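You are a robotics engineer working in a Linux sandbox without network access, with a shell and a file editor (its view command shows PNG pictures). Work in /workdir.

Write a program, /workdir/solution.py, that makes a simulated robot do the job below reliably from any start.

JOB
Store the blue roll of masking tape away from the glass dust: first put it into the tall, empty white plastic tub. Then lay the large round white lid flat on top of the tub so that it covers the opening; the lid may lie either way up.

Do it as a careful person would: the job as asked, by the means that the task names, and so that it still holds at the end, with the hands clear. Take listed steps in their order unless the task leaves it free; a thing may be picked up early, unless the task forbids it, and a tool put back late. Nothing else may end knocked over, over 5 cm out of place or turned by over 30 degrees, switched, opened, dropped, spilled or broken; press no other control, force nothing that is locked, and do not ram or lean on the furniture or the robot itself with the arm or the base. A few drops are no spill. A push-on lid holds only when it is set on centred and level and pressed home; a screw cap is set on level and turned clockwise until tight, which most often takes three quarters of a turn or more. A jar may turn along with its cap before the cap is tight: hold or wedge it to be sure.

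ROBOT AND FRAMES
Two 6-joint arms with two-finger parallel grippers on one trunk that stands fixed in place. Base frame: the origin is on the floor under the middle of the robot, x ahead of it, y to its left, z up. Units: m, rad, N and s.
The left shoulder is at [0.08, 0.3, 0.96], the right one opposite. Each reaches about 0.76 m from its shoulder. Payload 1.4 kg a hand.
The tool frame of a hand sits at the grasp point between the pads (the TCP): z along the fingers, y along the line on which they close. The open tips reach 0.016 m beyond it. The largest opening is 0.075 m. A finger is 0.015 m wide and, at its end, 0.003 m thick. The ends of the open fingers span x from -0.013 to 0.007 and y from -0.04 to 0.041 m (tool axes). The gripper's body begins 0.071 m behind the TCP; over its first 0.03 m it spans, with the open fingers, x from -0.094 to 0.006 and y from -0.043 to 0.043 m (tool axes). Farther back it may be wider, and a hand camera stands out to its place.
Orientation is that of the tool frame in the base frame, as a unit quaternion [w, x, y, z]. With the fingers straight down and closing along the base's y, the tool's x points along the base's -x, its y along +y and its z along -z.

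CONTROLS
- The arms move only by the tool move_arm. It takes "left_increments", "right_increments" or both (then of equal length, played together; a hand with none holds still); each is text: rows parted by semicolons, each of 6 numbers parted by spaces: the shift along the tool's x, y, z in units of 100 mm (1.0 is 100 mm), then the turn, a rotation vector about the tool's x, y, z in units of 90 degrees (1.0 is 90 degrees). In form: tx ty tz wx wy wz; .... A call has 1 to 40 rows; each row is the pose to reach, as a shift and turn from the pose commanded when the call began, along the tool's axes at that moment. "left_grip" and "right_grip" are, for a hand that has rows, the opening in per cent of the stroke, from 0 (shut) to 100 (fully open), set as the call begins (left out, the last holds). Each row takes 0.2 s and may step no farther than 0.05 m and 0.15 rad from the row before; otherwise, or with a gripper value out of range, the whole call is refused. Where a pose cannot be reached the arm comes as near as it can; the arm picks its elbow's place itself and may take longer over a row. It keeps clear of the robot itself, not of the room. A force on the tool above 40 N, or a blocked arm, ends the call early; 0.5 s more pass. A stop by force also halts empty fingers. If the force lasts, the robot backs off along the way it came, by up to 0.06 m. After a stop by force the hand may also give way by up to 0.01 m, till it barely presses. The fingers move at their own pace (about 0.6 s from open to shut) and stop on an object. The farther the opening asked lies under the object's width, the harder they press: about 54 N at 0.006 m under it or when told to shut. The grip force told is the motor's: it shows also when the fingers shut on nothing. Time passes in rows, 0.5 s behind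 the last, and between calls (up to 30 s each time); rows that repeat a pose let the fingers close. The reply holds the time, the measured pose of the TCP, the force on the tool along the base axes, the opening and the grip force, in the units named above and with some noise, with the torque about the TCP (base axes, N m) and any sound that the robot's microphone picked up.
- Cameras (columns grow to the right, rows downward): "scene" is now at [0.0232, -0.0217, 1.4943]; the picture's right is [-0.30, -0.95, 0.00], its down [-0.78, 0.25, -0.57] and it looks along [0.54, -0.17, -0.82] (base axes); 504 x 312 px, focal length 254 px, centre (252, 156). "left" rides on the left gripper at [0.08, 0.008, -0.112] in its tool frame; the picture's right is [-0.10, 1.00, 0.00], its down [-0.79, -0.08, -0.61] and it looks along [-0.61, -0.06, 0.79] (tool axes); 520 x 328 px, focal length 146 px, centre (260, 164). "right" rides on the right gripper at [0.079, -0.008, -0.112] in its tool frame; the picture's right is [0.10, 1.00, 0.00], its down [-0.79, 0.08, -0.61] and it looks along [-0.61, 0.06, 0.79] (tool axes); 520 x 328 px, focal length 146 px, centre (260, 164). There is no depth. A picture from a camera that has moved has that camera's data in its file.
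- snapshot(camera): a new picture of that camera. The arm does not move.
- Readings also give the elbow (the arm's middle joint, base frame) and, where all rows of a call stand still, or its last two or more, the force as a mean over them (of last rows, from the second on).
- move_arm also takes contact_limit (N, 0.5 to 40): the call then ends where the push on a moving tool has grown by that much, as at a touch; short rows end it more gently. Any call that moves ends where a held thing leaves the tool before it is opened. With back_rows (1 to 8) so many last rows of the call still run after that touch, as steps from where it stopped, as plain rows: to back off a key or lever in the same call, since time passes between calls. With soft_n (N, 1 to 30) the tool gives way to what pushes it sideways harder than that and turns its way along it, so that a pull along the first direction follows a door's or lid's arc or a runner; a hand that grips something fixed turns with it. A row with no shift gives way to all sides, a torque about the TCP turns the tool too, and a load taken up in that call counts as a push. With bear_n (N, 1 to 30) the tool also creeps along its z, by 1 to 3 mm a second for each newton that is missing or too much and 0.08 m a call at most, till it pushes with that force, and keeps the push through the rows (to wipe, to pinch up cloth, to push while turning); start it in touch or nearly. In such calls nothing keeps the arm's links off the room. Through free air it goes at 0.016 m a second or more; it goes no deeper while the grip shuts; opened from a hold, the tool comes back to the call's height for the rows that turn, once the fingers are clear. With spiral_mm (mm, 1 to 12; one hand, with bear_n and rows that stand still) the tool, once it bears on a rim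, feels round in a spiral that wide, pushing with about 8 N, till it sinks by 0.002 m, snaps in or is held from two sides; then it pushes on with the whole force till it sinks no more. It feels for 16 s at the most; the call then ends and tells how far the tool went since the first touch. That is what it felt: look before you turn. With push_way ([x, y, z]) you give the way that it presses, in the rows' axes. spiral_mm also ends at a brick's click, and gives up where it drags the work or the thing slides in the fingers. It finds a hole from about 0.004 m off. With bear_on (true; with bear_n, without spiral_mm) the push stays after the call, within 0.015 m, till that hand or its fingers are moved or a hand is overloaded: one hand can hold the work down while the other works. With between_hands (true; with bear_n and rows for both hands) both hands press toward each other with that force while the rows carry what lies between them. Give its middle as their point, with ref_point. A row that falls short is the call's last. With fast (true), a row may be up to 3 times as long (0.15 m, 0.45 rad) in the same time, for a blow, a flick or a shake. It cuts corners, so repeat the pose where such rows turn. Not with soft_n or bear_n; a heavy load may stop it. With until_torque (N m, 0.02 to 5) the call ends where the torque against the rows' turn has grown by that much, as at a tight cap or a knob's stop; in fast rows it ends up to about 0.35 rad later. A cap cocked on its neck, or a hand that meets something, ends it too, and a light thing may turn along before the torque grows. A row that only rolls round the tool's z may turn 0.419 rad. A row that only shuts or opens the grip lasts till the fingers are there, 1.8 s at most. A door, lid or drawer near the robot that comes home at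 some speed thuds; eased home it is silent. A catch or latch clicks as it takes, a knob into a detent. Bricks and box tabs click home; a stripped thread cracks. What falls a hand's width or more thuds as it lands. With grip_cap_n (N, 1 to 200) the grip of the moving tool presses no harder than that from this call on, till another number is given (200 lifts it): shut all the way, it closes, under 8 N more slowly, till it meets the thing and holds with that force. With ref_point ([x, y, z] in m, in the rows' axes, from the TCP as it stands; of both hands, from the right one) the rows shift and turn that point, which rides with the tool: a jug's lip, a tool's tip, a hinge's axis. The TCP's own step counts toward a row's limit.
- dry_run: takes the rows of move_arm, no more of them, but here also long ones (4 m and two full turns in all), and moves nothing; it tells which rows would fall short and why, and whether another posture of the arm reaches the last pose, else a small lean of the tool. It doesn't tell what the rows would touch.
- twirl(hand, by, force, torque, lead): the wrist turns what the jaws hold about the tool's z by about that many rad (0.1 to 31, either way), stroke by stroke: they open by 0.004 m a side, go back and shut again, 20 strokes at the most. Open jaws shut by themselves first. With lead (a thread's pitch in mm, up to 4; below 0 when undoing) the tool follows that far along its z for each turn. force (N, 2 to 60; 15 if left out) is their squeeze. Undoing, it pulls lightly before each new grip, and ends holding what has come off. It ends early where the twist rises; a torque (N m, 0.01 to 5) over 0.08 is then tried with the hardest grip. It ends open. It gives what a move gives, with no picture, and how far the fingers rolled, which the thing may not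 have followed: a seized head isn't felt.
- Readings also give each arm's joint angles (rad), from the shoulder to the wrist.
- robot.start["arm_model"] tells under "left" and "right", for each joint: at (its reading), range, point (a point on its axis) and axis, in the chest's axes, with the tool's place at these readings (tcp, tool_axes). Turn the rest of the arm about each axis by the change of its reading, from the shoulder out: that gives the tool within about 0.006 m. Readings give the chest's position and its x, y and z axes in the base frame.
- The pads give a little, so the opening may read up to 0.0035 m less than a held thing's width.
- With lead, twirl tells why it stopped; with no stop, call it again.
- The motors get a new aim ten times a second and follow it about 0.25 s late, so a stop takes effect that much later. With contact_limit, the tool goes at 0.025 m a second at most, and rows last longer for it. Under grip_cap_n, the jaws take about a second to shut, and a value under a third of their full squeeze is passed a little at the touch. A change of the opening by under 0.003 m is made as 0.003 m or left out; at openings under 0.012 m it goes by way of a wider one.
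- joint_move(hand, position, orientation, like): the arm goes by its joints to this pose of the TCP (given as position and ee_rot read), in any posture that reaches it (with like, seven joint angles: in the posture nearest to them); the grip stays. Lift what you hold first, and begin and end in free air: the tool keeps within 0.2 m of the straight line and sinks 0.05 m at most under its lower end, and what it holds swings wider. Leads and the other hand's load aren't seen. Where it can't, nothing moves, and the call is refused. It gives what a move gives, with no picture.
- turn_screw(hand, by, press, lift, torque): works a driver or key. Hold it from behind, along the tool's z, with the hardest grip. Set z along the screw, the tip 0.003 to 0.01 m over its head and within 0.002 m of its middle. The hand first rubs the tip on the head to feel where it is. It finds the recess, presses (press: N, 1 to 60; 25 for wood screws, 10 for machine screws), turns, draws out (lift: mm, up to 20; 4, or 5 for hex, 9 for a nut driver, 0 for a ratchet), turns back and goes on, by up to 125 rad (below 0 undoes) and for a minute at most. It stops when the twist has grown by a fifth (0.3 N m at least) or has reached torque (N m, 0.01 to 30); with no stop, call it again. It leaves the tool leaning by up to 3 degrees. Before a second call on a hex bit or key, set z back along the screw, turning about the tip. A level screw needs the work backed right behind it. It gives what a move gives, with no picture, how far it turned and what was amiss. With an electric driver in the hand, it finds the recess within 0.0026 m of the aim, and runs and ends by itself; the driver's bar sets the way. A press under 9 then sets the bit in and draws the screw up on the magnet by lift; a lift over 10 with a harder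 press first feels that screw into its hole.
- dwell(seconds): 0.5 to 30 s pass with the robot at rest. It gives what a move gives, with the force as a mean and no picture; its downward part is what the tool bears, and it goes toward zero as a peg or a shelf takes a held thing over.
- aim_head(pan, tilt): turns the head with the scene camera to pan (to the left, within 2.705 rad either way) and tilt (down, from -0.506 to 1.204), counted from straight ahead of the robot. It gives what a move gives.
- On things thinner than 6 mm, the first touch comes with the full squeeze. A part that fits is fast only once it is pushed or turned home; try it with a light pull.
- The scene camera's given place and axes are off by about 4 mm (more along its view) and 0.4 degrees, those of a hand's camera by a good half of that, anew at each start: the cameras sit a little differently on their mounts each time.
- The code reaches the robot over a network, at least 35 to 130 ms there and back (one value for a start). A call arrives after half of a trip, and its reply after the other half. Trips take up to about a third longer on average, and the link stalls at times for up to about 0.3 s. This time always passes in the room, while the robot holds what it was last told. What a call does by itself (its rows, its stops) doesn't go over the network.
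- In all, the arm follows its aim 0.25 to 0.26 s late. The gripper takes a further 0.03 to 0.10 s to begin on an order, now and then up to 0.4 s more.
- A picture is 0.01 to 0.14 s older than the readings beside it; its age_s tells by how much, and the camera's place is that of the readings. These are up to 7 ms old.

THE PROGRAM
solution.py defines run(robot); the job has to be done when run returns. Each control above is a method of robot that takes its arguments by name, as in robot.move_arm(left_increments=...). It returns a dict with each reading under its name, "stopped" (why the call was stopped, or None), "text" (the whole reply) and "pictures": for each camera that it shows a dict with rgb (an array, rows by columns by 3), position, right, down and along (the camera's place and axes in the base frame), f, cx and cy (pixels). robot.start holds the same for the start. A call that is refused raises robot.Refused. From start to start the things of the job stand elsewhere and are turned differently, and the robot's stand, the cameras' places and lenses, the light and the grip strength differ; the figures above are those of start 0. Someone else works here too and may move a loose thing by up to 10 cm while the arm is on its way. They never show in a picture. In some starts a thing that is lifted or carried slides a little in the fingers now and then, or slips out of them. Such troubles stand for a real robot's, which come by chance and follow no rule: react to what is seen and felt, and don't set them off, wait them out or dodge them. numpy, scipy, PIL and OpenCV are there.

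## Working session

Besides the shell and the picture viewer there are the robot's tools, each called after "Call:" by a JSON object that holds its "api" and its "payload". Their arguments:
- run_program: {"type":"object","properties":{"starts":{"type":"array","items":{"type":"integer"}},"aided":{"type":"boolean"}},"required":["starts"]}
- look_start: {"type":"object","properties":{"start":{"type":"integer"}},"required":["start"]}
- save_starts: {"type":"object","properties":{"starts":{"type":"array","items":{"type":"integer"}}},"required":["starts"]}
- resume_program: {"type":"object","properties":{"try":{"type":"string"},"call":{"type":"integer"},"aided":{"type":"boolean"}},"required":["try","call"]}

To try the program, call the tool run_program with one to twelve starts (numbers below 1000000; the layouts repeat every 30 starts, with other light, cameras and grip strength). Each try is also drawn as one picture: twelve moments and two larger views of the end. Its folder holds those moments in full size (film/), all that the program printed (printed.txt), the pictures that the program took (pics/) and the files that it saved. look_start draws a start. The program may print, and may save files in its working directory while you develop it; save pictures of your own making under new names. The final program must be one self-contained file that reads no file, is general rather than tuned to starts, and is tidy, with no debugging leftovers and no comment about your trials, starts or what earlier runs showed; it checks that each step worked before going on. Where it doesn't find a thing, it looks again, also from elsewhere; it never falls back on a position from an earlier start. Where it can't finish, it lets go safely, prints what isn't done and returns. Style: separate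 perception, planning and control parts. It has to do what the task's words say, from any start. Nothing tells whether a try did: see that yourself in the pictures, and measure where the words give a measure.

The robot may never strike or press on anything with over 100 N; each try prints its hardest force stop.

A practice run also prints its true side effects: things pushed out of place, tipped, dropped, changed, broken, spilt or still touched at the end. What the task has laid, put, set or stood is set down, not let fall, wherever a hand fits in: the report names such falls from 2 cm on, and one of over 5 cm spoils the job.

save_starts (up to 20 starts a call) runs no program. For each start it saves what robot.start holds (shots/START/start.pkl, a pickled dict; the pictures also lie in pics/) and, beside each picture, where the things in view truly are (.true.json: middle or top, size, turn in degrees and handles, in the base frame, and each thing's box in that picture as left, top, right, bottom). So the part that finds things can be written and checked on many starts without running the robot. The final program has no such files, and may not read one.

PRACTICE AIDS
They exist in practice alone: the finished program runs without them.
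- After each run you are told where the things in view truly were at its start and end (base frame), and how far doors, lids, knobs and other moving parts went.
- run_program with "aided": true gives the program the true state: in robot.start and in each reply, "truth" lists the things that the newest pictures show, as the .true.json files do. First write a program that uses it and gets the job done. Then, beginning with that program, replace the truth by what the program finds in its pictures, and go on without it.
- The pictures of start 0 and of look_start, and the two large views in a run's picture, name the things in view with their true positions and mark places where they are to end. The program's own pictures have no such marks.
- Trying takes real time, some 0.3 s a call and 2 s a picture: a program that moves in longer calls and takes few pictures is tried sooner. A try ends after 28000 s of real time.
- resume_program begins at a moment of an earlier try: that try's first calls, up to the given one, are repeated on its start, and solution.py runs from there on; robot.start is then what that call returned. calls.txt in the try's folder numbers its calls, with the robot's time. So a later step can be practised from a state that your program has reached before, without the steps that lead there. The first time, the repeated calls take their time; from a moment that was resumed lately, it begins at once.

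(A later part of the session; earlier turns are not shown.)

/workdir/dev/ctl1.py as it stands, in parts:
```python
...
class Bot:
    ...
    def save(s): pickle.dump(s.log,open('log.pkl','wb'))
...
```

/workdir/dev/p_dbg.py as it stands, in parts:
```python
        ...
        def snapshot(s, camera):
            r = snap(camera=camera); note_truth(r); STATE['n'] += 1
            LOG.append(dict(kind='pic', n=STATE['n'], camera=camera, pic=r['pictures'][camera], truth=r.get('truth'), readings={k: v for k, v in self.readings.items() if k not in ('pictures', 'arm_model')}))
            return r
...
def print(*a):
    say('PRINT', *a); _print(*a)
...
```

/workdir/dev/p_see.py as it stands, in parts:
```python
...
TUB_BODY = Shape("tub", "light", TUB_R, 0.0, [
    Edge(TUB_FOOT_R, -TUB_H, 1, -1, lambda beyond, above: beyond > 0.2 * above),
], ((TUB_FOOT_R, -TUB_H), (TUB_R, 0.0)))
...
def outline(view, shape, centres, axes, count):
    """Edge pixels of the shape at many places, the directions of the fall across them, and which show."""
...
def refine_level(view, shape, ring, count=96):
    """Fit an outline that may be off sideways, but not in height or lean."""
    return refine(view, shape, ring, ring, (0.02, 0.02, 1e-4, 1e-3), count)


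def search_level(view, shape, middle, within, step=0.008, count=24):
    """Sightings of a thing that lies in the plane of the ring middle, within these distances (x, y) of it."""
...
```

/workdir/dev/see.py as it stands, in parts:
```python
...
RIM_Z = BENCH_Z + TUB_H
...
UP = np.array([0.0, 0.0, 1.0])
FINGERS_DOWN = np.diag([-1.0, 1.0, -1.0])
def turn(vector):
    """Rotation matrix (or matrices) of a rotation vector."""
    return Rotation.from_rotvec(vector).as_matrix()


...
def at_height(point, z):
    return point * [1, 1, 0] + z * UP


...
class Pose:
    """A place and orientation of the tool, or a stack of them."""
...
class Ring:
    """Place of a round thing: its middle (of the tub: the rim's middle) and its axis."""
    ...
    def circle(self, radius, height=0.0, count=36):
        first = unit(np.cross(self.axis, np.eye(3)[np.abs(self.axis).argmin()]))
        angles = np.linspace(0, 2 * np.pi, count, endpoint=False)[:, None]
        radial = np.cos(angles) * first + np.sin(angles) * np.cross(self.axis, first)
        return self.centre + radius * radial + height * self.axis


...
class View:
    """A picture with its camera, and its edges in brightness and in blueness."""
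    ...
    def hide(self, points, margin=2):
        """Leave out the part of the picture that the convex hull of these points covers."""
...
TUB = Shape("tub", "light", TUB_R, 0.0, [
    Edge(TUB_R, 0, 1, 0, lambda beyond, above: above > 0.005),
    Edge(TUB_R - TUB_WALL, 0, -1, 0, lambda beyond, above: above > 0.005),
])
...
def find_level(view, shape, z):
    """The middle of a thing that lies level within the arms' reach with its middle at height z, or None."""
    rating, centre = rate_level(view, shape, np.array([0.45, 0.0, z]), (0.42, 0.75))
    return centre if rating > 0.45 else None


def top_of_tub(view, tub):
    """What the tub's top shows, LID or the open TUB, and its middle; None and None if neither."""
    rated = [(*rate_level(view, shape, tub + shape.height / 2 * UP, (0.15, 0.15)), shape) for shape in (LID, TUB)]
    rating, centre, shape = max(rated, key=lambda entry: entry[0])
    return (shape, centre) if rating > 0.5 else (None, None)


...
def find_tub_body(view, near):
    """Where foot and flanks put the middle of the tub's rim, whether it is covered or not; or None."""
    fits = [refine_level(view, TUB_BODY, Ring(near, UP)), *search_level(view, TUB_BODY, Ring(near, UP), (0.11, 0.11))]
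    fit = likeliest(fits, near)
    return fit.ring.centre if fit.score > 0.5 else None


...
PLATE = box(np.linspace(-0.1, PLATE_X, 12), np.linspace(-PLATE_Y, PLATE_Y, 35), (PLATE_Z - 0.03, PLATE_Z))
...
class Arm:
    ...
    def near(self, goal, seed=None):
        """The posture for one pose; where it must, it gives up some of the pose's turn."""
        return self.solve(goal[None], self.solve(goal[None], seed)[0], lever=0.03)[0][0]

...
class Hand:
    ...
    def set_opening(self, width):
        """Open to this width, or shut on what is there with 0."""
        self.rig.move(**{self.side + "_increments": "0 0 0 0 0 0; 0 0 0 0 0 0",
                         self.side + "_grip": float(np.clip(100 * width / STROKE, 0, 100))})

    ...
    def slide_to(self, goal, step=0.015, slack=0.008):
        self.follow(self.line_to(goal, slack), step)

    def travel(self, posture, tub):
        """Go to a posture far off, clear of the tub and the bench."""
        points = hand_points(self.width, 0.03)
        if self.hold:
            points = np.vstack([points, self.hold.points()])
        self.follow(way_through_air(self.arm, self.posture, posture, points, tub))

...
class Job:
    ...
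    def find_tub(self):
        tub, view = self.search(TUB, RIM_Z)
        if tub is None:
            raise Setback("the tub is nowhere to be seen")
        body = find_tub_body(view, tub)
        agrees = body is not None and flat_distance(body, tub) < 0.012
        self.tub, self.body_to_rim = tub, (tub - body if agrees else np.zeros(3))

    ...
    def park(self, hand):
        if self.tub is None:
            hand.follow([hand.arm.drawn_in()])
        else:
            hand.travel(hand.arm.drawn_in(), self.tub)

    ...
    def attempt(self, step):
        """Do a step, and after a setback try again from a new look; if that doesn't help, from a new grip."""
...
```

Call:
{"api": "run_program", "payload": {"starts": [210,241,272,303,334,365,396,427,458,489,520,551], "aided": false}}

```text
start 210: the program ran to its end; ended at 169 s after 83 calls; force stops 0; side effects: none; picture: runs/017_start210/film.png
truly, at the start (base frame, m): masking tape middle [0.523, 0.12, 0.752], turned -109.0 degrees; kiln wash tub middle [0.501, -0.37, 0.865], turned 2.0 degrees; kiln wash tub lid middle [0.509, -0.092, 0.749], turned -83.0 degrees; marker pen middle [0.55, 0.32, 0.749], turned -90.0 degrees; coral base on its handle middle [0.724, 0.391, 0.767], turned -90.0 degrees; spark lighter middle [0.705, 0.058, 0.75], turned -90.0 degrees; lighter button middle [0.705, 0.087, 0.761], slid to -0.0 (shut 0.0, open 0.006); ultraviolet hand lamp middle [0.705, -0.177, 0.754], turned -90.0 degrees; glass mashing tweezers middle [0.75, 0.075, 0.748], turned -90.0 degrees; hood fan switch middle [0.665, 0.64, 0.777], turned to 0.0 degrees (shut 0.0, open 90.0)
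truly, at the end (base frame, m): masking tape middle [0.478, -0.366, 0.756], turned -143.0 degrees; kiln wash tub middle [0.502, -0.371, 0.865], turned 2.0 degrees; kiln wash tub lid middle [0.501, -0.37, 0.999], turned -70.0 degrees
truly, parts that move: lighter button slides from 0 (shut) to 6 (open) mm: -0 at the start, -0 to -0 on the way, -0 at the end; hood fan switch turns from 0 (shut) to 90 (open) degrees: 0 at the start, 0 to 0 on the way, 0 at the end; tweezer arm turns from 0 (shut) to 5 (open) degrees: -0 at the start, -0 to -0 on the way, -0 at the end; ultraviolet lamp slider slides from 0 (shut) to 8 (open) mm: -0 at the start, -0 to -0 on the way, -0 at the end
Setback: the lid has moved.
Done: the tape is in the tub and the lid covers it.

start 241: the program ran to its end; ended at 145 s after 72 calls; force stops 0; side effects: none; picture: runs/017_start241/film.png
truly, at the start (base frame, m): masking tape middle [0.595, 0.135, 0.752], turned -1.0 degrees; kiln wash tub middle [0.536, -0.317, 0.865], turned -170.0 degrees; kiln wash tub lid middle [0.525, -0.074, 0.749], turned 85.0 degrees; marker pen middle [0.55, 0.32, 0.749], turned -90.0 degrees; coral base on its handle middle [0.724, 0.391, 0.767], turned -90.0 degrees; spark lighter middle [0.705, 0.058, 0.75], turned -90.0 degrees; lighter button middle [0.705, 0.087, 0.761], slid to -0.0 (shut 0.0, open 0.006); ultraviolet hand lamp middle [0.705, -0.177, 0.754], turned -90.0 degrees; glass mashing tweezers middle [0.75, 0.075, 0.748], turned -90.0 degrees; hood fan switch middle [0.665, 0.64, 0.777], turned to 0.0 degrees (shut 0.0, open 90.0)
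truly, at the end (base frame, m): masking tape middle [0.558, -0.322, 0.756], turned -122.0 degrees; kiln wash tub middle [0.537, -0.317, 0.865], turned -170.0 degrees; kiln wash tub lid middle [0.538, -0.316, 0.999], turned 80.0 degrees
truly, parts that move: lighter button slides from 0 (shut) to 6 (open) mm: -0 at the start, -0 to -0 on the way, -0 at the end; hood fan switch turns from 0 (shut) to 90 (open) degrees: 0 at the start, 0 to 0 on the way, 0 at the end; tweezer arm turns from 0 (shut) to 5 (open) degrees: -0 at the start, -0 to -0 on the way, -0 at the end; ultraviolet lamp slider slides from 0 (shut) to 8 (open) mm: -0 at the start, -0 to -0 on the way, -0 at the end
Done: the tape is in the tub and the lid covers it.

start 272: the program ran to its end; ended at 207 s after 107 calls; force stops 0; side effects: none; picture: runs/017_start272/film.png
truly, at the start (base frame, m): masking tape middle [0.541, 0.301, 0.752], turned 167.0 degrees; kiln wash tub middle [0.569, -0.227, 0.865], turned -25.0 degrees; kiln wash tub lid middle [0.588, 0.068, 0.749], turned -93.0 degrees; marker pen middle [0.6, 0.47, 0.749], turned -90.0 degrees; lighter button middle [0.755, 0.237, 0.761], slid to -0.0 (shut 0.0, open 0.006); spark lighter middle [0.755, 0.208, 0.75], turned -90.0 degrees; glass mashing tweezers middle [0.8, 0.225, 0.748], turned -90.0 degrees; coral base on its handle middle [0.774, 0.541, 0.767], turned -90.0 degrees; tweezer arm middle [0.812, 0.203, 0.748], turned to -0.0 degrees (shut 0.0, open 5.0)
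truly, at the end (base frame, m): masking tape middle [0.553, -0.238, 0.756], turned -15.0 degrees; kiln wash tub middle [0.57, -0.227, 0.865], turned -25.0 degrees; kiln wash tub lid middle [0.57, -0.227, 0.999], turned -107.0 degrees
truly, parts that move: lighter button slides from 0 (shut) to 6 (open) mm: -0 at the start, -0 to -0 on the way, -0 at the end; tweezer arm turns from 0 (shut) to 5 (open) degrees: -0 at the start, -0 to -0 on the way, -0 at the end; ultraviolet lamp slider slides from 0 (shut) to 8 (open) mm: -0 at the start, -0 to -0 on the way, -0 at the end; kiln door turns from 0 (shut) to 92 (open) degrees: 0 at the start, 0 to 0 on the way, 0 at the end; kiln rod flap turns from 0 (shut) to 120 (open) degrees: -0 at the start, -0 to -0 on the way, -0 at the end
Setback: the tape left the left hand.
Done: the tape is in the tub and the lid covers it.

start 303: the program ran to its end; ended at 158 s after 81 calls; force stops 0; side effects: none; picture: runs/017_start303/film.png
truly, at the start (base frame, m): masking tape middle [0.462, 0.206, 0.752], turned -169.0 degrees; kiln wash tub middle [0.522, -0.381, 0.865], turned 1.0 degrees; kiln wash tub lid middle [0.475, -0.043, 0.749], turned 174.0 degrees; marker pen middle [0.5, 0.37, 0.749], turned -90.0 degrees; coral base on its handle middle [0.674, 0.441, 0.767], turned -90.0 degrees; spark lighter middle [0.655, 0.108, 0.75], turned -90.0 degrees; lighter button middle [0.655, 0.137, 0.761], slid to -0.0 (shut 0.0, open 0.006); glass mashing tweezers middle [0.7, 0.125, 0.748], turned -90.0 degrees; tungsten pick middle [0.745, 0.14, 0.747], turned -90.0 degrees; tweezer arm middle [0.712, 0.103, 0.748], turned to -0.0 degrees (shut 0.0, open 5.0); ultraviolet hand lamp middle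 [0.655, -0.127, 0.754], turned -90.0 degrees; graphite reamer middle [0.775, 0.138, 0.749], turned -90.0 degrees; quench jar middle [0.725, -0.33, 0.79], turned -90.0 degrees; scrap glass tin middle [0.7, -0.435, 0.77], turned -90.0 degrees; lid middle [0.735, -0.245, 0.81], turned -90.0 degrees; coral frit jar middle [0.735, -0.245, 0.776], turned -90.0 degrees
truly, at the end (base frame, m): masking tape middle [0.522, -0.377, 0.756], turned -177.0 degrees; kiln wash tub middle [0.52, -0.381, 0.865], turned 1.0 degrees; kiln wash tub lid middle [0.521, -0.382, 0.999], turned 125.0 degrees
truly, parts that move: lighter button slides from 0 (shut) to 6 (open) mm: -0 at the start, -0 to -0 on the way, -0 at the end; tweezer arm turns from 0 (shut) to 5 (open) degrees: -0 at the start, -0 to -0 on the way, -0 at the end; ultraviolet lamp slider slides from 0 (shut) to 8 (open) mm: -0 at the start, -0 to -0 on the way, -0 at the end; kiln door turns from 0 (shut) to 92 (open) degrees: 0 at the start, 0 to 0 on the way, 0 at the end; kiln rod flap turns from 0 (shut) to 120 (open) degrees: -0 at the start, -0 to -0 on the way, -0 at the end
Setback: the tape isn't where it was.
Done: the tape is in the tub and the lid covers it.

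start 334: the program ran to its end; ended at 148 s after 79 calls; force stops 0; side effects: none; picture: runs/017_start334/film.png
truly, at the start (base frame, m): masking tape middle [0.421, 0.235, 0.752], turned -101.0 degrees; kiln wash tub middle [0.473, -0.338, 0.865], turned -113.0 degrees; kiln wash tub lid middle [0.497, -0.003, 0.749], turned -169.0 degrees; marker pen middle [0.5, 0.42, 0.749], turned -90.0 degrees
truly, at the end (base frame, m): masking tape middle [0.47, -0.338, 0.756], turned -68.0 degrees; kiln wash tub middle [0.471, -0.339, 0.865], turned -113.0 degrees; kiln wash tub lid middle [0.472, -0.338, 0.999], turned 148.0 degrees
truly, parts that move: lighter button slides from 0 (shut) to 6 (open) mm: -0 at the start, -0 to -0 on the way, -0 at the end; tweezer arm turns from 0 (shut) to 5 (open) degrees: -0 at the start, -0 to -0 on the way, -0 at the end; kiln door turns from 0 (shut) to 92 (open) degrees: 0 at the start, 0 to 0 on the way, 0 at the end; kiln rod flap turns from 0 (shut) to 120 (open) degrees: -0 at the start, -0 to -0 on the way, -0 at the end; ultraviolet lamp slider slides from 0 (shut) to 8 (open) mm: -0 at the start, -0 to -0 on the way, -0 at the end
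Setback: the tape has moved.
Done: the tape is in the tub and the lid covers it.

start 365: the program ran to its end; ended at 160 s after 82 calls; force stops 0; side effects: none; picture: runs/017_start365/film.png
truly, at the start (base frame, m): masking tape middle [0.45, 0.211, 0.752], turned -73.0 degrees; kiln wash tub middle [0.493, -0.289, 0.865], turned 87.0 degrees; kiln wash tub lid middle [0.5, -0.03, 0.749], turned -90.0 degrees; marker pen middle [0.5, 0.37, 0.749], turned -90.0 degrees; coral base on its handle middle [0.674, 0.441, 0.767], turned -90.0 degrees; spark lighter middle [0.655, 0.108, 0.75], turned -90.0 degrees; lighter button middle [0.655, 0.137, 0.761], slid to -0.0 (shut 0.0, open 0.006); glass mashing tweezers middle [0.7, 0.125, 0.748], turned -90.0 degrees; ultraviolet hand lamp middle [0.655, -0.127, 0.754], turned -90.0 degrees; tungsten pick middle [0.745, 0.14, 0.747], turned -90.0 degrees; tweezer arm middle [0.712, 0.103, 0.748], turned to -0.0 degrees (shut 0.0, open 5.0); graphite reamer middle [0.775, 0.138, 0.749], turned -90.0 degrees; lid middle [0.735, -0.245, 0.81], turned -90.0 degrees; quench jar middle [0.725, -0.33, 0.79], turned -90.0 degrees; coral frit jar middle [0.735, -0.245, 0.776], turned -90.0 degrees
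truly, at the end (base frame, m): masking tape middle [0.51, -0.306, 0.8], turned -99.0 degrees; kiln wash tub middle [0.493, -0.289, 0.865], turned 87.0 degrees; kiln wash tub lid middle [0.494, -0.29, 0.999], turned -93.0 degrees
truly, parts that move: lighter button slides from 0 (shut) to 6 (open) mm: -0 at the start, -0 to -0 on the way, -0 at the end; tweezer arm turns from 0 (shut) to 5 (open) degrees: -0 at the start, -0 to -0 on the way, -0 at the end; hood fan switch turns from 0 (shut) to 90 (open) degrees: 0 at the start, 0 to 0 on the way, 0 at the end; kiln door turns from 0 (shut) to 92 (open) degrees: 0 at the start, 0 to 0 on the way, 0 at the end; ultraviolet lamp slider slides from 0 (shut) to 8 (open) mm: -0 at the start, -0 to -0 on the way, -0 at the end
Setback: the tape isn't where it was.
Done: the tape is in the tub and the lid covers it.

start 396: the program ran to its end; ended at 238 s after 128 calls; force stops 0; side effects: none; picture: runs/017_start396/film.png
truly, at the start (base frame, m): masking tape middle [0.493, 0.265, 0.752], turned 96.0 degrees; kiln wash tub middle [0.48, -0.282, 0.865], turned 90.0 degrees; kiln wash tub lid middle [0.402, -0.031, 0.749], turned 86.0 degrees; marker pen middle [0.45, 0.42, 0.749], turned -90.0 degrees; spark lighter middle [0.605, 0.158, 0.75], turned -90.0 degrees; lighter button middle [0.605, 0.187, 0.761], slid to -0.0 (shut 0.0, open 0.006); coral base on its handle middle [0.624, 0.491, 0.767], turned -90.0 degrees; glass mashing tweezers middle [0.65, 0.175, 0.748], turned -90.0 degrees; tweezer arm middle [0.662, 0.153, 0.748], turned to -0.0 degrees (shut 0.0, open 5.0); tungsten pick middle [0.695, 0.19, 0.747], turned -90.0 degrees; graphite reamer middle [0.725, 0.188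, 0.749], turned -90.0 degrees; scrap glass tin middle [0.65, -0.385, 0.77], turned -90.0 degrees; sponge middle [0.404, -0.573, 0.549]; quench jar middle [0.675, -0.28, 0.79], turned -90.0 degrees; graphite paddle middle [0.775, 0.153, 0.75], turned -90.0 degrees; lid middle [0.685, -0.195, 0.81], turned -90.0 degrees
truly, at the end (base frame, m): masking tape middle [0.481, -0.304, 0.8], turned 83.0 degrees; kiln wash tub middle [0.48, -0.282, 0.865], turned 90.0 degrees; kiln wash tub lid middle [0.482, -0.284, 0.999], turned 123.0 degrees; marker pen middle [0.45, 0.42, 0.749], turned -90.0 degrees
truly, parts that move: lighter button slides from 0 (shut) to 6 (open) mm: -0 at the start, -0 to -0 on the way, -0 at the end; tweezer arm turns from 0 (shut) to 5 (open) degrees: -0 at the start, -0 to -0 on the way, -0 at the end; ultraviolet lamp slider slides from 0 (shut) to 8 (open) mm: -0 at the start, -0 to -0 on the way, -0 at the end; kiln door turns from 0 (shut) to 92 (open) degrees: 0 at the start, 0 to 0 on the way, 0 at the end
Setback: the lid left the right hand.
Done: the tape is in the tub and the lid covers it.

start 427: the program ran to its end; ended at 157 s after 81 calls; force stops 0; side effects: none; picture: runs/017_start427/film.png
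truly, at the start (base frame, m): masking tape middle [0.449, 0.153, 0.752], turned -86.0 degrees; kiln wash tub middle [0.529, -0.334, 0.865], turned 87.0 degrees; kiln wash tub lid middle [0.453, -0.061, 0.749], turned 95.0 degrees; marker pen middle [0.5, 0.37, 0.749], turned -90.0 degrees; coral base on its handle middle [0.674, 0.441, 0.767], turned -90.0 degrees; spark lighter middle [0.655, 0.108, 0.75], turned -90.0 degrees; lighter button middle [0.655, 0.137, 0.761], slid to -0.0 (shut 0.0, open 0.006); glass mashing tweezers middle [0.7, 0.125, 0.748], turned -90.0 degrees; tungsten pick middle [0.745, 0.14, 0.747], turned -90.0 degrees; tweezer arm middle [0.712, 0.103, 0.748], turned to -0.0 degrees (shut 0.0, open 5.0); ultraviolet hand lamp middle [0.655, -0.127, 0.754], turned -90.0 degrees; graphite reamer middle [0.775, 0.138, 0.749], turned -90.0 degrees; quench jar middle [0.725, -0.33, 0.79], turned -90.0 degrees; scrap glass tin middle [0.7, -0.435, 0.77], turned -90.0 degrees; lid middle [0.735, -0.245, 0.81], turned -90.0 degrees; coral frit jar middle [0.735, -0.245, 0.776], turned -90.0 degrees
truly, at the end (base frame, m): masking tape middle [0.538, -0.357, 0.8], turned -97.0 degrees; kiln wash tub middle [0.529, -0.334, 0.865], turned 87.0 degrees; kiln wash tub lid middle [0.53, -0.335, 0.999], turned 98.0 degrees
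truly, parts that move: lighter button slides from 0 (shut) to 6 (open) mm: -0 at the start, -0 to -0 on the way, -0 at the end; tweezer arm turns from 0 (shut) to 5 (open) degrees: -0 at the start, -0 to -0 on the way, -0 at the end; ultraviolet lamp slider slides from 0 (shut) to 8 (open) mm: -0 at the start, -0 to -0 on the way, -0 at the end; kiln door turns from 0 (shut) to 92 (open) degrees: 0 at the start, 0 to 0 on the way, 0 at the end; kiln rod flap turns from 0 (shut) to 120 (open) degrees: -0 at the start, -0 to -0 on the way, -0 at the end
Setback: the tape has moved.
Done: the tape is in the tub and the lid covers it.

start 458: the program ran to its end; ended at 162 s after 81 calls; force stops 0; side effects: none; picture: runs/017_start458/film.png
truly, at the start (base frame, m): masking tape middle [0.435, 0.209, 0.752], turned -84.0 degrees; kiln wash tub middle [0.515, -0.376, 0.865], turned -15.0 degrees; kiln wash tub lid middle [0.475, -0.038, 0.749], turned 125.0 degrees; marker pen middle [0.5, 0.37, 0.749], turned -90.0 degrees; coral base on its handle middle [0.674, 0.441, 0.767], turned -90.0 degrees; spark lighter middle [0.655, 0.108, 0.75], turned -90.0 degrees; lighter button middle [0.655, 0.137, 0.761], slid to -0.0 (shut 0.0, open 0.006); glass mashing tweezers middle [0.7, 0.125, 0.748], turned -90.0 degrees; tungsten pick middle [0.745, 0.14, 0.747], turned -90.0 degrees; tweezer arm middle [0.712, 0.103, 0.748], turned to -0.0 degrees (shut 0.0, open 5.0); ultraviolet hand lamp middle [0.655, -0.127, 0.754], turned -90.0 degrees; graphite reamer middle [0.775, 0.138, 0.749], turned -90.0 degrees; quench jar middle [0.725, -0.33, 0.79], turned -90.0 degrees; scrap glass tin middle [0.7, -0.435, 0.77], turned -90.0 degrees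; lid middle [0.735, -0.245, 0.81], turned -90.0 degrees; coral frit jar middle [0.735, -0.245, 0.776], turned -90.0 degrees
truly, at the end (base frame, m): masking tape middle [0.515, -0.372, 0.756], turned -52.0 degrees; kiln wash tub middle [0.513, -0.376, 0.865], turned -15.0 degrees; kiln wash tub lid middle [0.513, -0.378, 0.999], turned 61.0 degrees
truly, parts that move: lighter button slides from 0 (shut) to 6 (open) mm: -0 at the start, -0 to -0 on the way, -0 at the end; tweezer arm turns from 0 (shut) to 5 (open) degrees: -0 at the start, -0 to -0 on the way, -0 at the end; kiln door turns from 0 (shut) to 92 (open) degrees: 0 at the start, 0 to 0 on the way, 0 at the end; kiln rod flap turns from 0 (shut) to 120 (open) degrees: -0 at the start, -0 to -0 on the way, -0 at the end; ultraviolet lamp slider slides from 0 (shut) to 8 (open) mm: -0 at the start, -0 to -0 on the way, -0 at the end
Setback: the lid has moved.
Done: the tape is in the tub and the lid covers it.

start 489: the program ran to its end; ended at 187 s after 95 calls; force stops 0; side effects: none; picture: runs/017_start489/film.png
truly, at the start (base frame, m): masking tape middle [0.455, 0.24, 0.752], turned -72.0 degrees; kiln wash tub middle [0.522, -0.356, 0.865], turned 80.0 degrees; kiln wash tub lid middle [0.492, -0.023, 0.749], turned 88.0 degrees; marker pen middle [0.5, 0.42, 0.749], turned -90.0 degrees; spark lighter middle [0.655, 0.158, 0.75], turned -90.0 degrees; lighter button middle [0.655, 0.187, 0.761], slid to -0.0 (shut 0.0, open 0.006); coral base on its handle middle [0.674, 0.491, 0.767], turned -90.0 degrees; glass mashing tweezers middle [0.7, 0.175, 0.748], turned -90.0 degrees; tweezer arm middle [0.712, 0.153, 0.748], turned to -0.0 degrees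 (shut 0.0, open 5.0); tungsten pick middle [0.745, 0.19, 0.747], turned -90.0 degrees; graphite reamer middle [0.775, 0.188, 0.749], turned -90.0 degrees; scrap glass tin middle [0.7, -0.385, 0.77], turned -90.0 degrees; quench jar middle [0.725, -0.28, 0.79], turned -90.0 degrees; ultraviolet hand lamp middle [0.655, -0.077, 0.754], turned -90.0 degrees; lid middle [0.735, -0.195, 0.81], turned -90.0 degrees
truly, at the end (base frame, m): masking tape middle [0.526, -0.368, 0.8], turned 80.0 degrees; kiln wash tub middle [0.522, -0.356, 0.865], turned 80.0 degrees; kiln wash tub lid middle [0.523, -0.356, 0.999], turned 48.0 degrees
truly, parts that move: lighter button slides from 0 (shut) to 6 (open) mm: -0 at the start, -0 to -0 on the way, -0 at the end; tweezer arm turns from 0 (shut) to 5 (open) degrees: -0 at the start, -0 to -0 on the way, -0 at the end; kiln door turns from 0 (shut) to 92 (open) degrees: 0 at the start, 0 to 0 on the way, 0 at the end; kiln rod flap turns from 0 (shut) to 120 (open) degrees: -0 at the start, -0 to -0 on the way, -0 at the end; top drawer slides from 0 (shut) to 290 (open) mm: 0 at the start, 0 to 0 on the way, 0 at the end; ultraviolet lamp slider slides from 0 (shut) to 8 (open) mm: -0 at the start, -0 to -0 on the way, -0 at the end
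Setback: the tape has moved.
Setback: the tape left the left hand.
Done: the tape is in the tub and the lid covers it.

start 520: the program ran to its end; ended at 159 s after 81 calls; force stops 0; side effects: none; picture: runs/017_start520/film.png
truly, at the start (base frame, m): masking tape middle [0.499, 0.18, 0.752], turned 102.0 degrees; kiln wash tub middle [0.51, -0.352, 0.865], turned -98.0 degrees; kiln wash tub lid middle [0.463, -0.063, 0.749], turned -174.0 degrees; marker pen middle [0.5, 0.37, 0.749], turned -90.0 degrees; coral base on its handle middle [0.674, 0.441, 0.767], turned -90.0 degrees; spark lighter middle [0.655, 0.108, 0.75], turned -90.0 degrees; lighter button middle [0.655, 0.137, 0.761], slid to -0.0 (shut 0.0, open 0.006); glass mashing tweezers middle [0.7, 0.125, 0.748], turned -90.0 degrees; tungsten pick middle [0.745, 0.14, 0.747], turned -90.0 degrees; tweezer arm middle [0.712, 0.103, 0.748], turned to -0.0 degrees (shut 0.0, open 5.0); ultraviolet hand lamp middle [0.655, -0.127, 0.754], turned -90.0 degrees; graphite reamer middle [0.775, 0.138, 0.749], turned -90.0 degrees; quench jar middle [0.725, -0.33, 0.79], turned -90.0 degrees; scrap glass tin middle [0.7, -0.435, 0.77], turned -90.0 degrees; lid middle [0.735, -0.245, 0.81], turned -90.0 degrees
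truly, at the end (base frame, m): masking tape middle [0.532, -0.347, 0.756], turned 131.0 degrees; kiln wash tub middle [0.511, -0.352, 0.865], turned -98.0 degrees; kiln wash tub lid middle [0.514, -0.352, 0.999], turned -171.0 degrees
truly, parts that move: lighter button slides from 0 (shut) to 6 (open) mm: -0 at the start, -0 to -0 on the way, -0 at the end; tweezer arm turns from 0 (shut) to 5 (open) degrees: -0 at the start, -0 to -0 on the way, -0 at the end; kiln door turns from 0 (shut) to 92 (open) degrees: 0 at the start, 0 to 0 on the way, 0 at the end; kiln rod flap turns from 0 (shut) to 120 (open) degrees: -0 at the start, -0 to -0 on the way, -0 at the end; ultraviolet lamp slider slides from 0 (shut) to 8 (open) mm: -0 at the start, -0 to -0 on the way, -0 at the end
Setback: the tape has moved.
Done: the tape is in the tub and the lid covers it.

start 551: the program ran to its end; ended at 834 s after 576 calls; force stops 0; side effects: none; picture: runs/017_start551/film.png
truly, at the start (base frame, m): masking tape middle [0.473, 0.119, 0.752], turned 66.0 degrees; kiln wash tub middle [0.469, -0.425, 0.865], turned 44.0 degrees; kiln wash tub lid middle [0.482, -0.124, 0.749], turned -94.0 degrees; marker pen middle [0.5, 0.32, 0.749], turned -90.0 degrees; ultraviolet hand lamp middle [0.655, -0.177, 0.754], turned -90.0 degrees; coral base on its handle middle [0.674, 0.391, 0.767], turned -90.0 degrees; spark lighter middle [0.655, 0.058, 0.75], turned -90.0 degrees; lighter button middle [0.655, 0.087, 0.761], slid to -0.0 (shut 0.0, open 0.006); lid middle [0.735, -0.295, 0.81], turned -90.0 degrees; lid middle [0.75, -0.23, 0.81], turned -90.0 degrees; coral frit jar middle [0.735, -0.295, 0.776], turned -90.0 degrees; cobalt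 frit jar middle [0.75, -0.23, 0.776], turned -90.0 degrees; quench jar middle [0.725, -0.38, 0.79], turned -90.0 degrees; glass mashing tweezers middle [0.7, 0.075, 0.748], turned -90.0 degrees; tungsten pick middle [0.745, 0.09, 0.747], turned -90.0 degrees; hood fan switch middle [0.615, 0.64, 0.777], turned to 0.0 degrees (shut 0.0, open 90.0)
truly, at the end (base frame, m): masking tape middle [0.469, -0.447, 0.8], turned 65.0 degrees; kiln wash tub middle [0.469, -0.425, 0.865], turned 44.0 degrees; kiln wash tub lid middle [0.468, -0.426, 0.999], turned -131.0 degrees
truly, parts that move: lighter button slides from 0 (shut) to 6 (open) mm: -0 at the start, -0 to -0 on the way, -0 at the end; hood fan switch turns from 0 (shut) to 90 (open) degrees: 0 at the start, 0 to 0 on the way, 0 at the end; tweezer arm turns from 0 (shut) to 5 (open) degrees: -0 at the start, -0 to -0 on the way, -0 at the end; kiln rod flap turns from 0 (shut) to 120 (open) degrees: -0 at the start, -0 to -0 on the way, -0 at the end; kiln door turns from 0 (shut) to 92 (open) degrees: 0 at the start, 0 to 0 on the way, 0 at the end; ultraviolet lamp slider slides from 0 (shut) to 8 (open) mm: -0 at the start, -0 to -0 on the way, -0 at the end
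Setback: the tape left the left hand.
Setback: the lid isn't seen to cover the tub.
Setback: the lid left the right hand.
Setback: the lid isn't seen to cover the tub.
Setback: the lid isn't seen to cover the tub.
Setback: the lid isn't seen to cover the tub.
Setback: the lid left the right hand.
Setback: the lid isn't seen to cover the tub.
Setback: the lid left the right hand.
Setback: the lid left the right hand.
Setback: the lid isn't seen to cover the tub.
Not done: the tape is in the tub, but the lid does not cover it.
```

View /workdir/runs/017_start551/film.png

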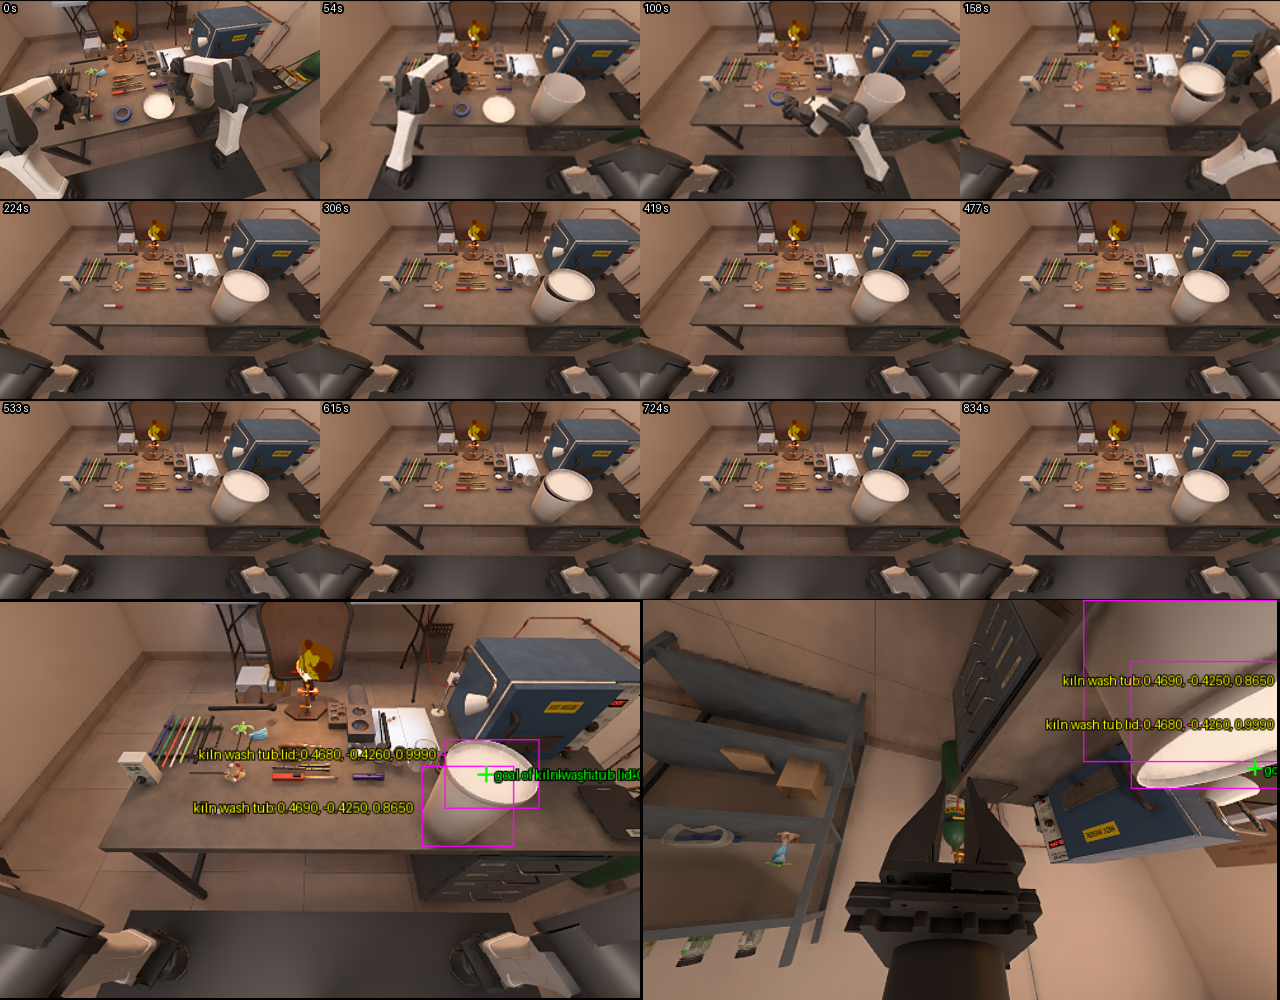

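```bash
cd /workdir/runs/017_start551; ls; ls pics | grep scene | grep png | tr '\n' ' '; echo; head -c 1500 calls.txt; cat /workdir/dev/p_dbg.py; ls /workdir/dev
```

```text
calls.txt
film
film.png
pics
printed.txt
solution.py
000_scene.png 010_scene.png 027_scene.png 080_scene.png 107_scene.png 130_scene.png 153_scene.png 178_scene.png 201_scene.png 218_scene.png 240_scene.png 262_scene.png 286_scene.png 308_scene.png 330_scene.png 354_scene.png 376_scene.png 398_scene.png 422_scene.png 443_scene.png 459_scene.png 480_scene.png 501_scene.png 524_scene.png 538_scene.png 552_scene.png 573_scene.png 594_scene.png 
1 1.2 s move_arm
2 4.2 s move_arm
3 7.6 s move_arm
4 9.0 s move_arm
5 12.1 s move_arm
6 15.9 s move_arm
7 17.2 s aim_head
8 17.3 s snapshot
9 20.8 s move_arm
10 26.7 s move_arm
11 26.8 s snapshot
12 29.2 s move_arm
13 29.3 s snapshot
14 30.9 s move_arm
15 31.0 s snapshot
16 32.6 s move_arm
17 33.9 s move_arm
18 35.1 s move_arm
19 37.0 s move_arm
20 43.1 s move_arm
21 44.2 s move_arm
22 44.3 s snapshot
23 47.8 s move_arm
24 54.5 s move_arm
25 54.8 s snapshot
26 57.2 s move_arm
27 57.3 s snapshot
28 58.9 s move_arm
29 59.0 s snapshot
30 60.5 s move_arm
31 61.5 s move_arm
32 63.2 s move_arm
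33 65.7 s move_arm
34 65.8 s snapshot
35 71.0 s move_arm
36 72.3 s move_arm
37 77.4 s move_arm
38 82.5 s move_arm
39 82.6 s snapshot
40 84.5 s move_arm
41 84.6 s snapshot
42 86.2 s move_arm
43 86.3 s snapshot
44 87.8 s move_arm
45 89.0 s move_arm
46 90.4 s move_arm
47 91.8 s move_arm
48 93.9 s move_arm
49 99.8 s move_arm
50 105.8 s move_arm
51 105.9 s snapshot
52 108.1 s move_arm
53 108.2 s snapshot
54 111.0 s move_arm
55 111.1 s snapshot
56 116.9 s move_arm
57 118.1 s move_arm
58 124.0 s move_arm
59 125.0 s move_arm
60 125.1 s snapshot
61 131.2 s move_arm
62 131.4 s snapshot
63 134.0 s move_arm
64 140.5 s move_arm
65 140.6 s snapshot
66 142.9 s move_arm
67 143.0 s snapshot
68 144.4 s move_arm
69 144.6 s snapshot
70 146.0 s move_arm
71 147.2 s move_arm
72 148.4 s move_arm
73 150.8 s move_arm
74 151.0 s snapshot
75 154.7 s move_arm
76 154.8 s snapshot
77 158.0 s move_arm
78 158.1 s snapshot
79

# ---- development hooks
import pickle, time
np.set_printoptions(precision=1, suppress=True, linewidth=200)
LOG = []; LINES = []; TRUTH = {}; STATE = {}
NAMES = {'tape': 'masking tape', 'lid': 'kiln wash tub lid', 'tub': 'kiln wash tub'}
def say(*a):
    LINES.append('%5.1f ' % STATE['rig'].readings['t'] + ' '.join(str(x) for x in a))
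def note_truth(r):
    for t in r.get('truth') or []:
        for k, n in NAMES.items():
            if t['name'] == n: TRUTH[k] = np.array(t['centre']) + ([0, 0, .125] if k == 'tub' else 0)
_init = Rig.__init__
def init(self, robot):
    _init(self, robot); STATE['rig'] = self; STATE['n'] = 0; STATE['arm_model'] = {k: robot.start[k] for k in ('arm_model', 'chest position', 'chest axes')}
    snap = robot.snapshot
    class Proxy:
        def __getattr__(s, k): return getattr(robot, k)
        def snapshot(s, camera):
            r = snap(camera=camera); note_truth(r); STATE['n'] += 1
            LOG.append(dict(kind='pic', n=STATE['n'], camera=camera, pic=r['pictures'][camera], truth=r.get('truth'), readings={k: v for k, v in self.readings.items() if k not in ('pictures', 'arm_model')}))
            return r
    self.robot = Proxy()
Rig.__init__ = init
_move = Rig.move
def move(self, **o):
    s = _move(self, **o); r = self.readings
    if 'heard' in r['text']: say('HEARD', [l for l in r['text'].split('\n') if 'heard' in l])
    if s: say('STOP', s)
    for h in ('left', 'right'):
        if h + '_grip' in o: say('grip', h, round(o[h + '_grip']), 'w', r[h + '_width'], 'F', r[h + '_ft_force'])
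    return s
Rig.move = move
_follow = Hand.follow
def follow(self, corners, step=0.03):
    try: _follow(self, corners, step)
    finally:
        g = self.arm.pose(corners[-1]); p = self.pose
        say('move', self.side, 'to', g.p * 1000, 'err', (p.p - g.p) * 1000, np.degrees(self.posture - corners[-1]), 'w', self.width, 'F', self.rig.readings[self.side + '_ft_force'])
Hand.follow = follow
_near = search_near
def search_near(view, shape, expected, pivot, shift, swing, *a, **k):
    f = _near(view, shape, expected, pivot, shift, swing, *a, **k)
    LOG.append(dict(kind='near', n=STATE['n'], shape=shape.name, hidden=np.packbits(view.hidden), expected=(expected.centre, expected.axis), pivot=pivot, shift=shift, swing=swing, ring=(f.ring.centre, f.ring.axis), agreement=f.agreement, in_view=f.in_view))
    say('  pic', STATE['n'], 'near', shape.name, 'score %.2f agr %.2f view %.2f' % (f.score, f.agreement, f.in_view), 'd', (f.ring.centre - expected.centre) * 1000, 'dlean %.1f' % np.degrees(np.arccos(min(1, f.ring.axis @ expected.axis))))
    return f
_level = find_level
def find_level(view, shape, z, *a, **k):
    r = _level(view, shape, z, *a, **k)
    say('  pic', STATE['n'], 'level', shape.name, round(z,4), None if r is None else r * 1000, '' if r is None or shape.name not in TRUTH else 'err %s' % ((r - TRUTH[shape.name]) * 1000))
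    return r
_sight = Job.sight
def sight(self, hand, view, shape, *a, **k):
    c, skew = _sight(self, hand, view, shape, *a, **k)
    say('  sight', shape.name, c * 1000, 'skew', np.degrees(turn_vector(skew)), 'err %s' % ((c - TRUTH[shape.name]) * 1000) if shape.name in TRUTH else '')
    return c, skew
Job.sight = sight
_check = Job.check_hold
def check_hold(self, hand):
    v = _check(self, hand); say('  hold', hand.hold.shape.name, hand.hold.ring.centre * 1000, hand.hold.ring.axis * 100, 'truth %s' % (TRUTH[hand.hold.shape.name] * 1000) if hand.hold.shape.name in TRUTH else ''); return v
Job.check_hold = check_hold
_pick = Job.pick_up
def pick_up(self, plan, **k):
    say('PLAN', plan.pick.hold.shape.name, plan.pick.side, plan.pick.hold.ring.centre * 1000, 'slant %.0f' % np.degrees(np.arcsin(-plan.pick.hold.ring.axis[0])), 'at', plan.pick.pose.p*1000, 'carrier', plan.carrier, plan.hold.ring.axis, 'cost %.1f %.1f' % (plan.pick.cost, plan.cost)); return _pick(self, plan, **k)
Job.pick_up = pick_up
_off = Job.lid_offset
def lid_offset(self):
    o = _off(self); say('  OFFSET', None if o is None else o * 1000, 'true', (TRUTH['lid'] - TRUTH['tub'] * [1, 1, 0]) * 1000 if 'lid' in TRUTH else ''); return o
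Job.lid_offset = lid_offset
_body = find_tub_body
def find_tub_body(view, near):
    b = _body(view, near); say('  body', None if b is None else (b - near) * 1000); return b
_top = top_of_tub
def top_of_tub(view, tub):
    r = _top(view, tub); say('  pic', STATE['n'], 'top', r[0] and r[0].name); return r
_arc = find_rim_arc
def find_rim_arc(view, expected):
    r = _arc(view, expected); f = r and refine_level(view, TUB, r, 256)
    say('  pic', STATE['n'], 'arc', r and ((r.centre - expected.centre) * 1000), f and 'agr %.2f view %.2f' % (f.agreement, f.in_view))
    LOG.append(dict(kind='near', n=STATE['n'], shape='tub', hidden=np.packbits(view.hidden), expected=(expected.centre, expected.axis), pivot=expected.centre, shift=0, swing=0, ring=((r or expected).centre, (r or expected).axis), agreement=f.agreement if f else 0, in_view=f.in_view if f else 0))
    return r
_blue = blue_share
def blue_share(*a):
    b = _blue(*a); say('  blue %.3f' % b); return b
blue_share = blue_share
_print = print
def print(*a):
    say('PRINT', *a); _print(*a)
_run = run
def run(robot):
    try: _run(robot)
    finally:
        open('trace.txt', 'w').write('\n'.join(LINES) + '\n'); pickle.dump((STATE['arm_model'], LOG), open('log.pkl', 'wb'))
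build.sh
ctl0.py
ctl1.py
e1.py
e2.py
e3.py
e4.py
e5.py
kin.py
mont.py
ov.py
ovm.py
p_ctl.py
p_dbg.py
p_head.py
p_job.py
p_plan.py
p_see.py
refit.py
res.py
see.py
t1.py
t10.py
t11.py
t12.py
t13.py
t14.py
t15.py
t16.py
t17.py
t18.py
t19.py
t2.py
t20.py
t21.py
t22.py
t23.py
t24.py
t25.py
t26.py
t27.py
t28.py
t3.py
t4.py
t5.py
t6.py
t7.py
t8.py
t9.py
viz.py
```

```bash
cd /workdir/dev; cat > t29.py <<'E'
import sys, json, glob, numpy as np
from PIL import Image
import see
from see import *
np.set_printoptions(precision=1, suppress=True, linewidth=200)
def load(f):
    d=json.load(open(f[:-4]+'.json')); d['rgb']=np.array(Image.open(f).convert('RGB')); v=View(d); v.hide(PLATE); return v
if __name__=='__main__':
    run=sys.argv[1]; fs=sorted(glob.glob(f'../runs/{run}/pics/*_scene.png'))[1:]
    print(open(fs[0][:-4]+'.json').read()[:600])
    tub=None
    for f in fs[:8]:
        v=load(f)
        if tub is None: tub=find_level(v,TUB,RIM_Z)
        sh,c=top_of_tub(v,tub)
        b=find_tub_body(v,tub)
        t=find_level(v,TUB,RIM_Z)
        print(f[-13:], sh and sh.name, c*1000, 'body', None if b is None else b*1000, 'tub', None if t is None else t*1000)
E
python3 t29.py 017_start551
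```

```text
{"position": [0.0274, 0.0, 1.4954], "right": [0.0001, -1.0, 0.0], "down": [-0.8131, -0.0001, -0.5821], "along": [0.5821, 0.0001, -0.8131], "f": 203.3, "cx": 252.0, "cy": 156.0, "age_s": 0.028}
010_scene.png tub [ 475.4 -433.1  990. ] body [ 493.  -439.4  990. ] tub [ 475.4 -433.1  990. ]
027_scene.png tub [ 475.4 -433.1  990. ] body [ 492.9 -439.5  990. ] tub [ 475.4 -433.1  990. ]
080_scene.png tub [ 475.4 -433.1  990. ] body [ 492.6 -439.5  990. ] tub [ 475.4 -433.1  990. ]
107_scene.png lid [ 478.9 -433.8  999. ] body [ 492.7 -439.5  990. ] tub None
130_scene.png lid [ 475.  -435.6  999. ] body [ 470.6 -427.9  990. ] tub None
153_scene.png lid [ 477.5 -435.7  999. ] body [ 492.4 -439.1  990. ] tub None
178_scene.png lid [ 477.5 -436.2  999. ] body [ 492.7 -439.4  990. ] tub None
201_scene.png lid [ 476.8 -436.2  999. ] body [ 492.4 -439.2  990. ] tub None
```

```bash
cd /workdir/dev; cat > t30.py <<'E'
from t29 import *
run='017_start551'
ims=[]
for n in ('010','107','130'):
    v=load(f'../runs/{run}/pics/{n}_scene.png'); near=np.array([.4754,-.4331,.99])
    fits=[refine_level(v, TUB_BODY, Ring(near, UP)), *search_level(v, TUB_BODY, Ring(near, UP), (0.11, 0.11))]
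    for f in fits: print(n, f.ring.centre*1000, '%.2f %.2f %.2f'%(f.score,f.agreement,f.in_view))
    S=5; x0,y0,w,h=315,95,125,110
    im=cv2.resize(v.rgb[y0:y0+h,x0:x0+w].astype(np.uint8),None,fx=S,fy=S,interpolation=cv2.INTER_CUBIC)
    for c,col in ((near,(0,255,0)),(np.array([.493,-.4394,.99]),(255,0,0))):
        px,_,sh=outline(v,TUB_BODY,c[None],UP[None],96)
        for p in px[0][sh[0]]: cv2.circle(im,(int((p[0]-x0+.5)*S),int((p[1]-y0+.5)*S)),1,col,-1)
    ims.append(im)
Image.fromarray(np.hstack(ims)).save('/tmp/body551.png')
E
python3 t30.py
```

```text
010 [ 470.8 -428.3  990. ] 0.72 0.72 1.00
010 [ 470.8 -428.3  990. ] 0.72 0.72 1.00
010 [ 492.7 -439.2  990. ] 0.81 0.81 1.00
010 [ 467.4 -425.   990. ] 0.70 0.70 1.00
010 [ 499.5 -443.5  990. ] 0.75 0.75 1.00
010 [ 485.8 -454.3  990. ] 0.58 0.58 1.00
010 [ 523.2 -510.8  990. ] 0.44 0.44 1.00
107 [ 470.8 -428.2  990. ] 0.73 0.73 1.00
107 [ 470.8 -428.2  990. ] 0.73 0.73 1.00
107 [ 492.5 -439.4  990. ] 0.80 0.80 1.00
107 [ 467.6 -425.1  990. ] 0.70 0.70 1.00
107 [ 493.8 -439.6  990. ] 0.79 0.79 1.00
107 [ 439.5 -383.6  990. ] 0.44 0.44 1.00
107 [ 485.6 -454.   990. ] 0.58 0.58 1.00
130 [ 470.9 -428.2  990. ] 0.73 0.73 1.00
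130 [ 470.8 -428.2  990. ] 0.73 0.73 1.00
130 [ 493.  -439.2  990. ] 0.78 0.78 1.00
130 [ 467.7 -425.1  990. ] 0.71 0.71 1.00
130 [ 497.  -441.7  990. ] 0.73 0.73 1.00
130 [ 439.5 -383.5  990. ] 0.44 0.44 1.00
130 [ 484.6 -452.1  990. ] 0.57 0.57 1.00
```

View /tmp/body551.png

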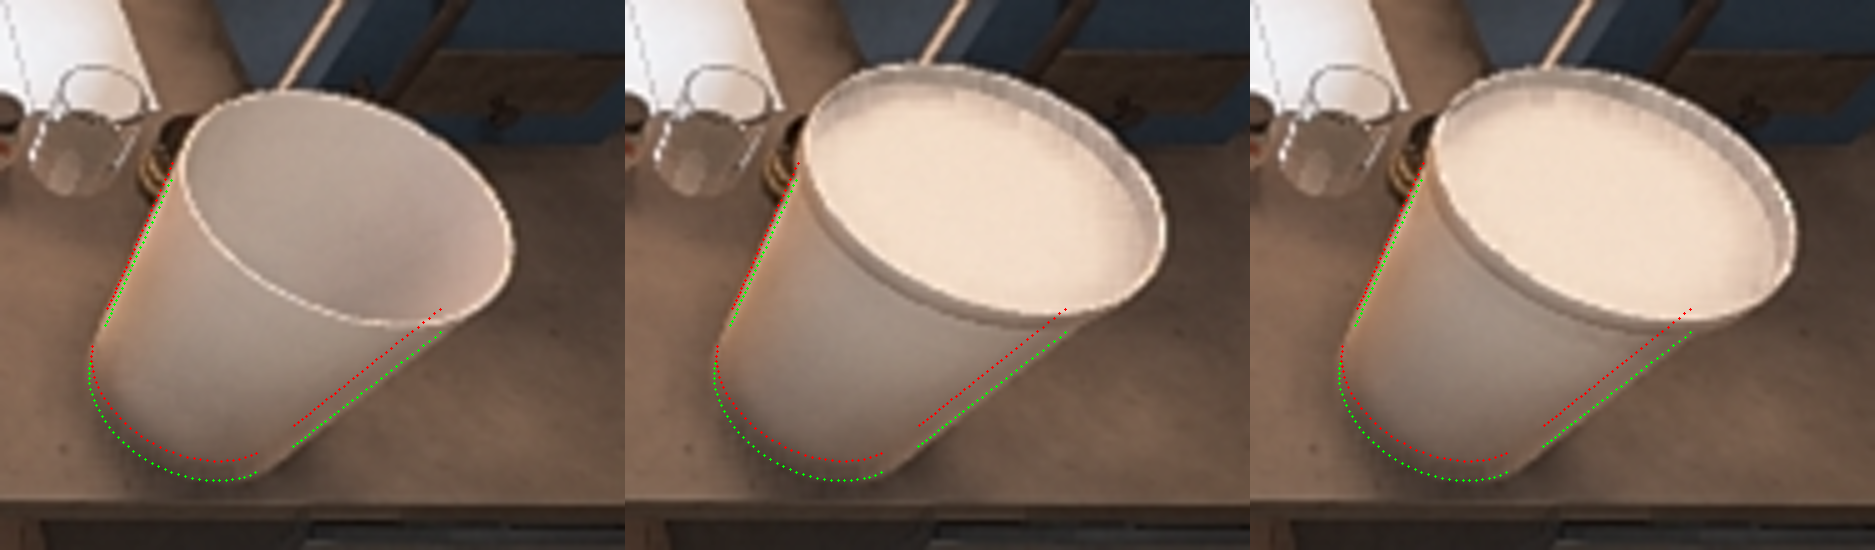

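```bash
cd /workdir/dev; cp ../solution.py /tmp/solution_v1.py; cat > push_test.py <<'E'

import pickle
def run(robot):
    job = Job(robot); job.attempt(job.clear_view); rig = job.rig; out = []
    def shot():
        r = robot.snapshot(camera='scene')
        t = {x['name']: x['centre'] for x in r['truth']}
        out.append((r['pictures']['scene'], t)); return np.array(t['kiln wash tub']) + [0, 0, .125]
    job.find_tub(); shot()
    hand = job.hands['left']
    def push(depth, yaw):
        tub = shot(); job.tub = tub
        d = turn(yaw * UP) @ [1, 0, 0]
        R = turn(yaw * UP) @ turn([0, -1.0, 0]) @ FINGERS_DOWN
        at = at_height(tub, 0.81) - d * (0.088 + 0.012)
        hand.set_opening(0)
        hand.travel(hand.arm.near(Pose(at - 0.06 * d + 0.04 * UP, R)), tub)
        hand.slide_to(Pose(at - 0.02 * d, R), slack=0.02)
        hand.slide_to(Pose(at + depth * d, R), 0.005, slack=0.02)
        hand.slide_to(Pose(at - 0.06 * d + 0.04 * UP, R), slack=0.02)
        job.park(hand)
    try:
        job.attempt(job.cover_tub)
        for depth, yaw in ((0.006, -1.1), (0.012, -0.8), (0.015, -1.3)):
            try: push(depth, yaw)
            except Setback as s:
                print(s); job.park(hand)
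        shot()
    finally:
        pickle.dump(out, open('push.pkl', 'wb'))
        print([t.get('kiln wash tub') for _, t in out])
E
cat see.py push_test.py > ../solution.py; cat res.py; ls ../runs | wc -l
```

```text
"""res.py RUNPREFIX [pattern]: short digest of traces"""
import sys,glob,re
pat=re.compile(sys.argv[2] if len(sys.argv)>2 else 'PLAN|PRINT|STOP|HEARD|sight|level|blue')
for d in sorted(glob.glob(f'/workdir/runs/{sys.argv[1]}*')):
    print('==',d.split('/')[-1])
    for l in open(d+'/trace.txt'):
        if pat.search(l): print(re.sub(r'\s+',' ',l.strip())[:170])
72
```

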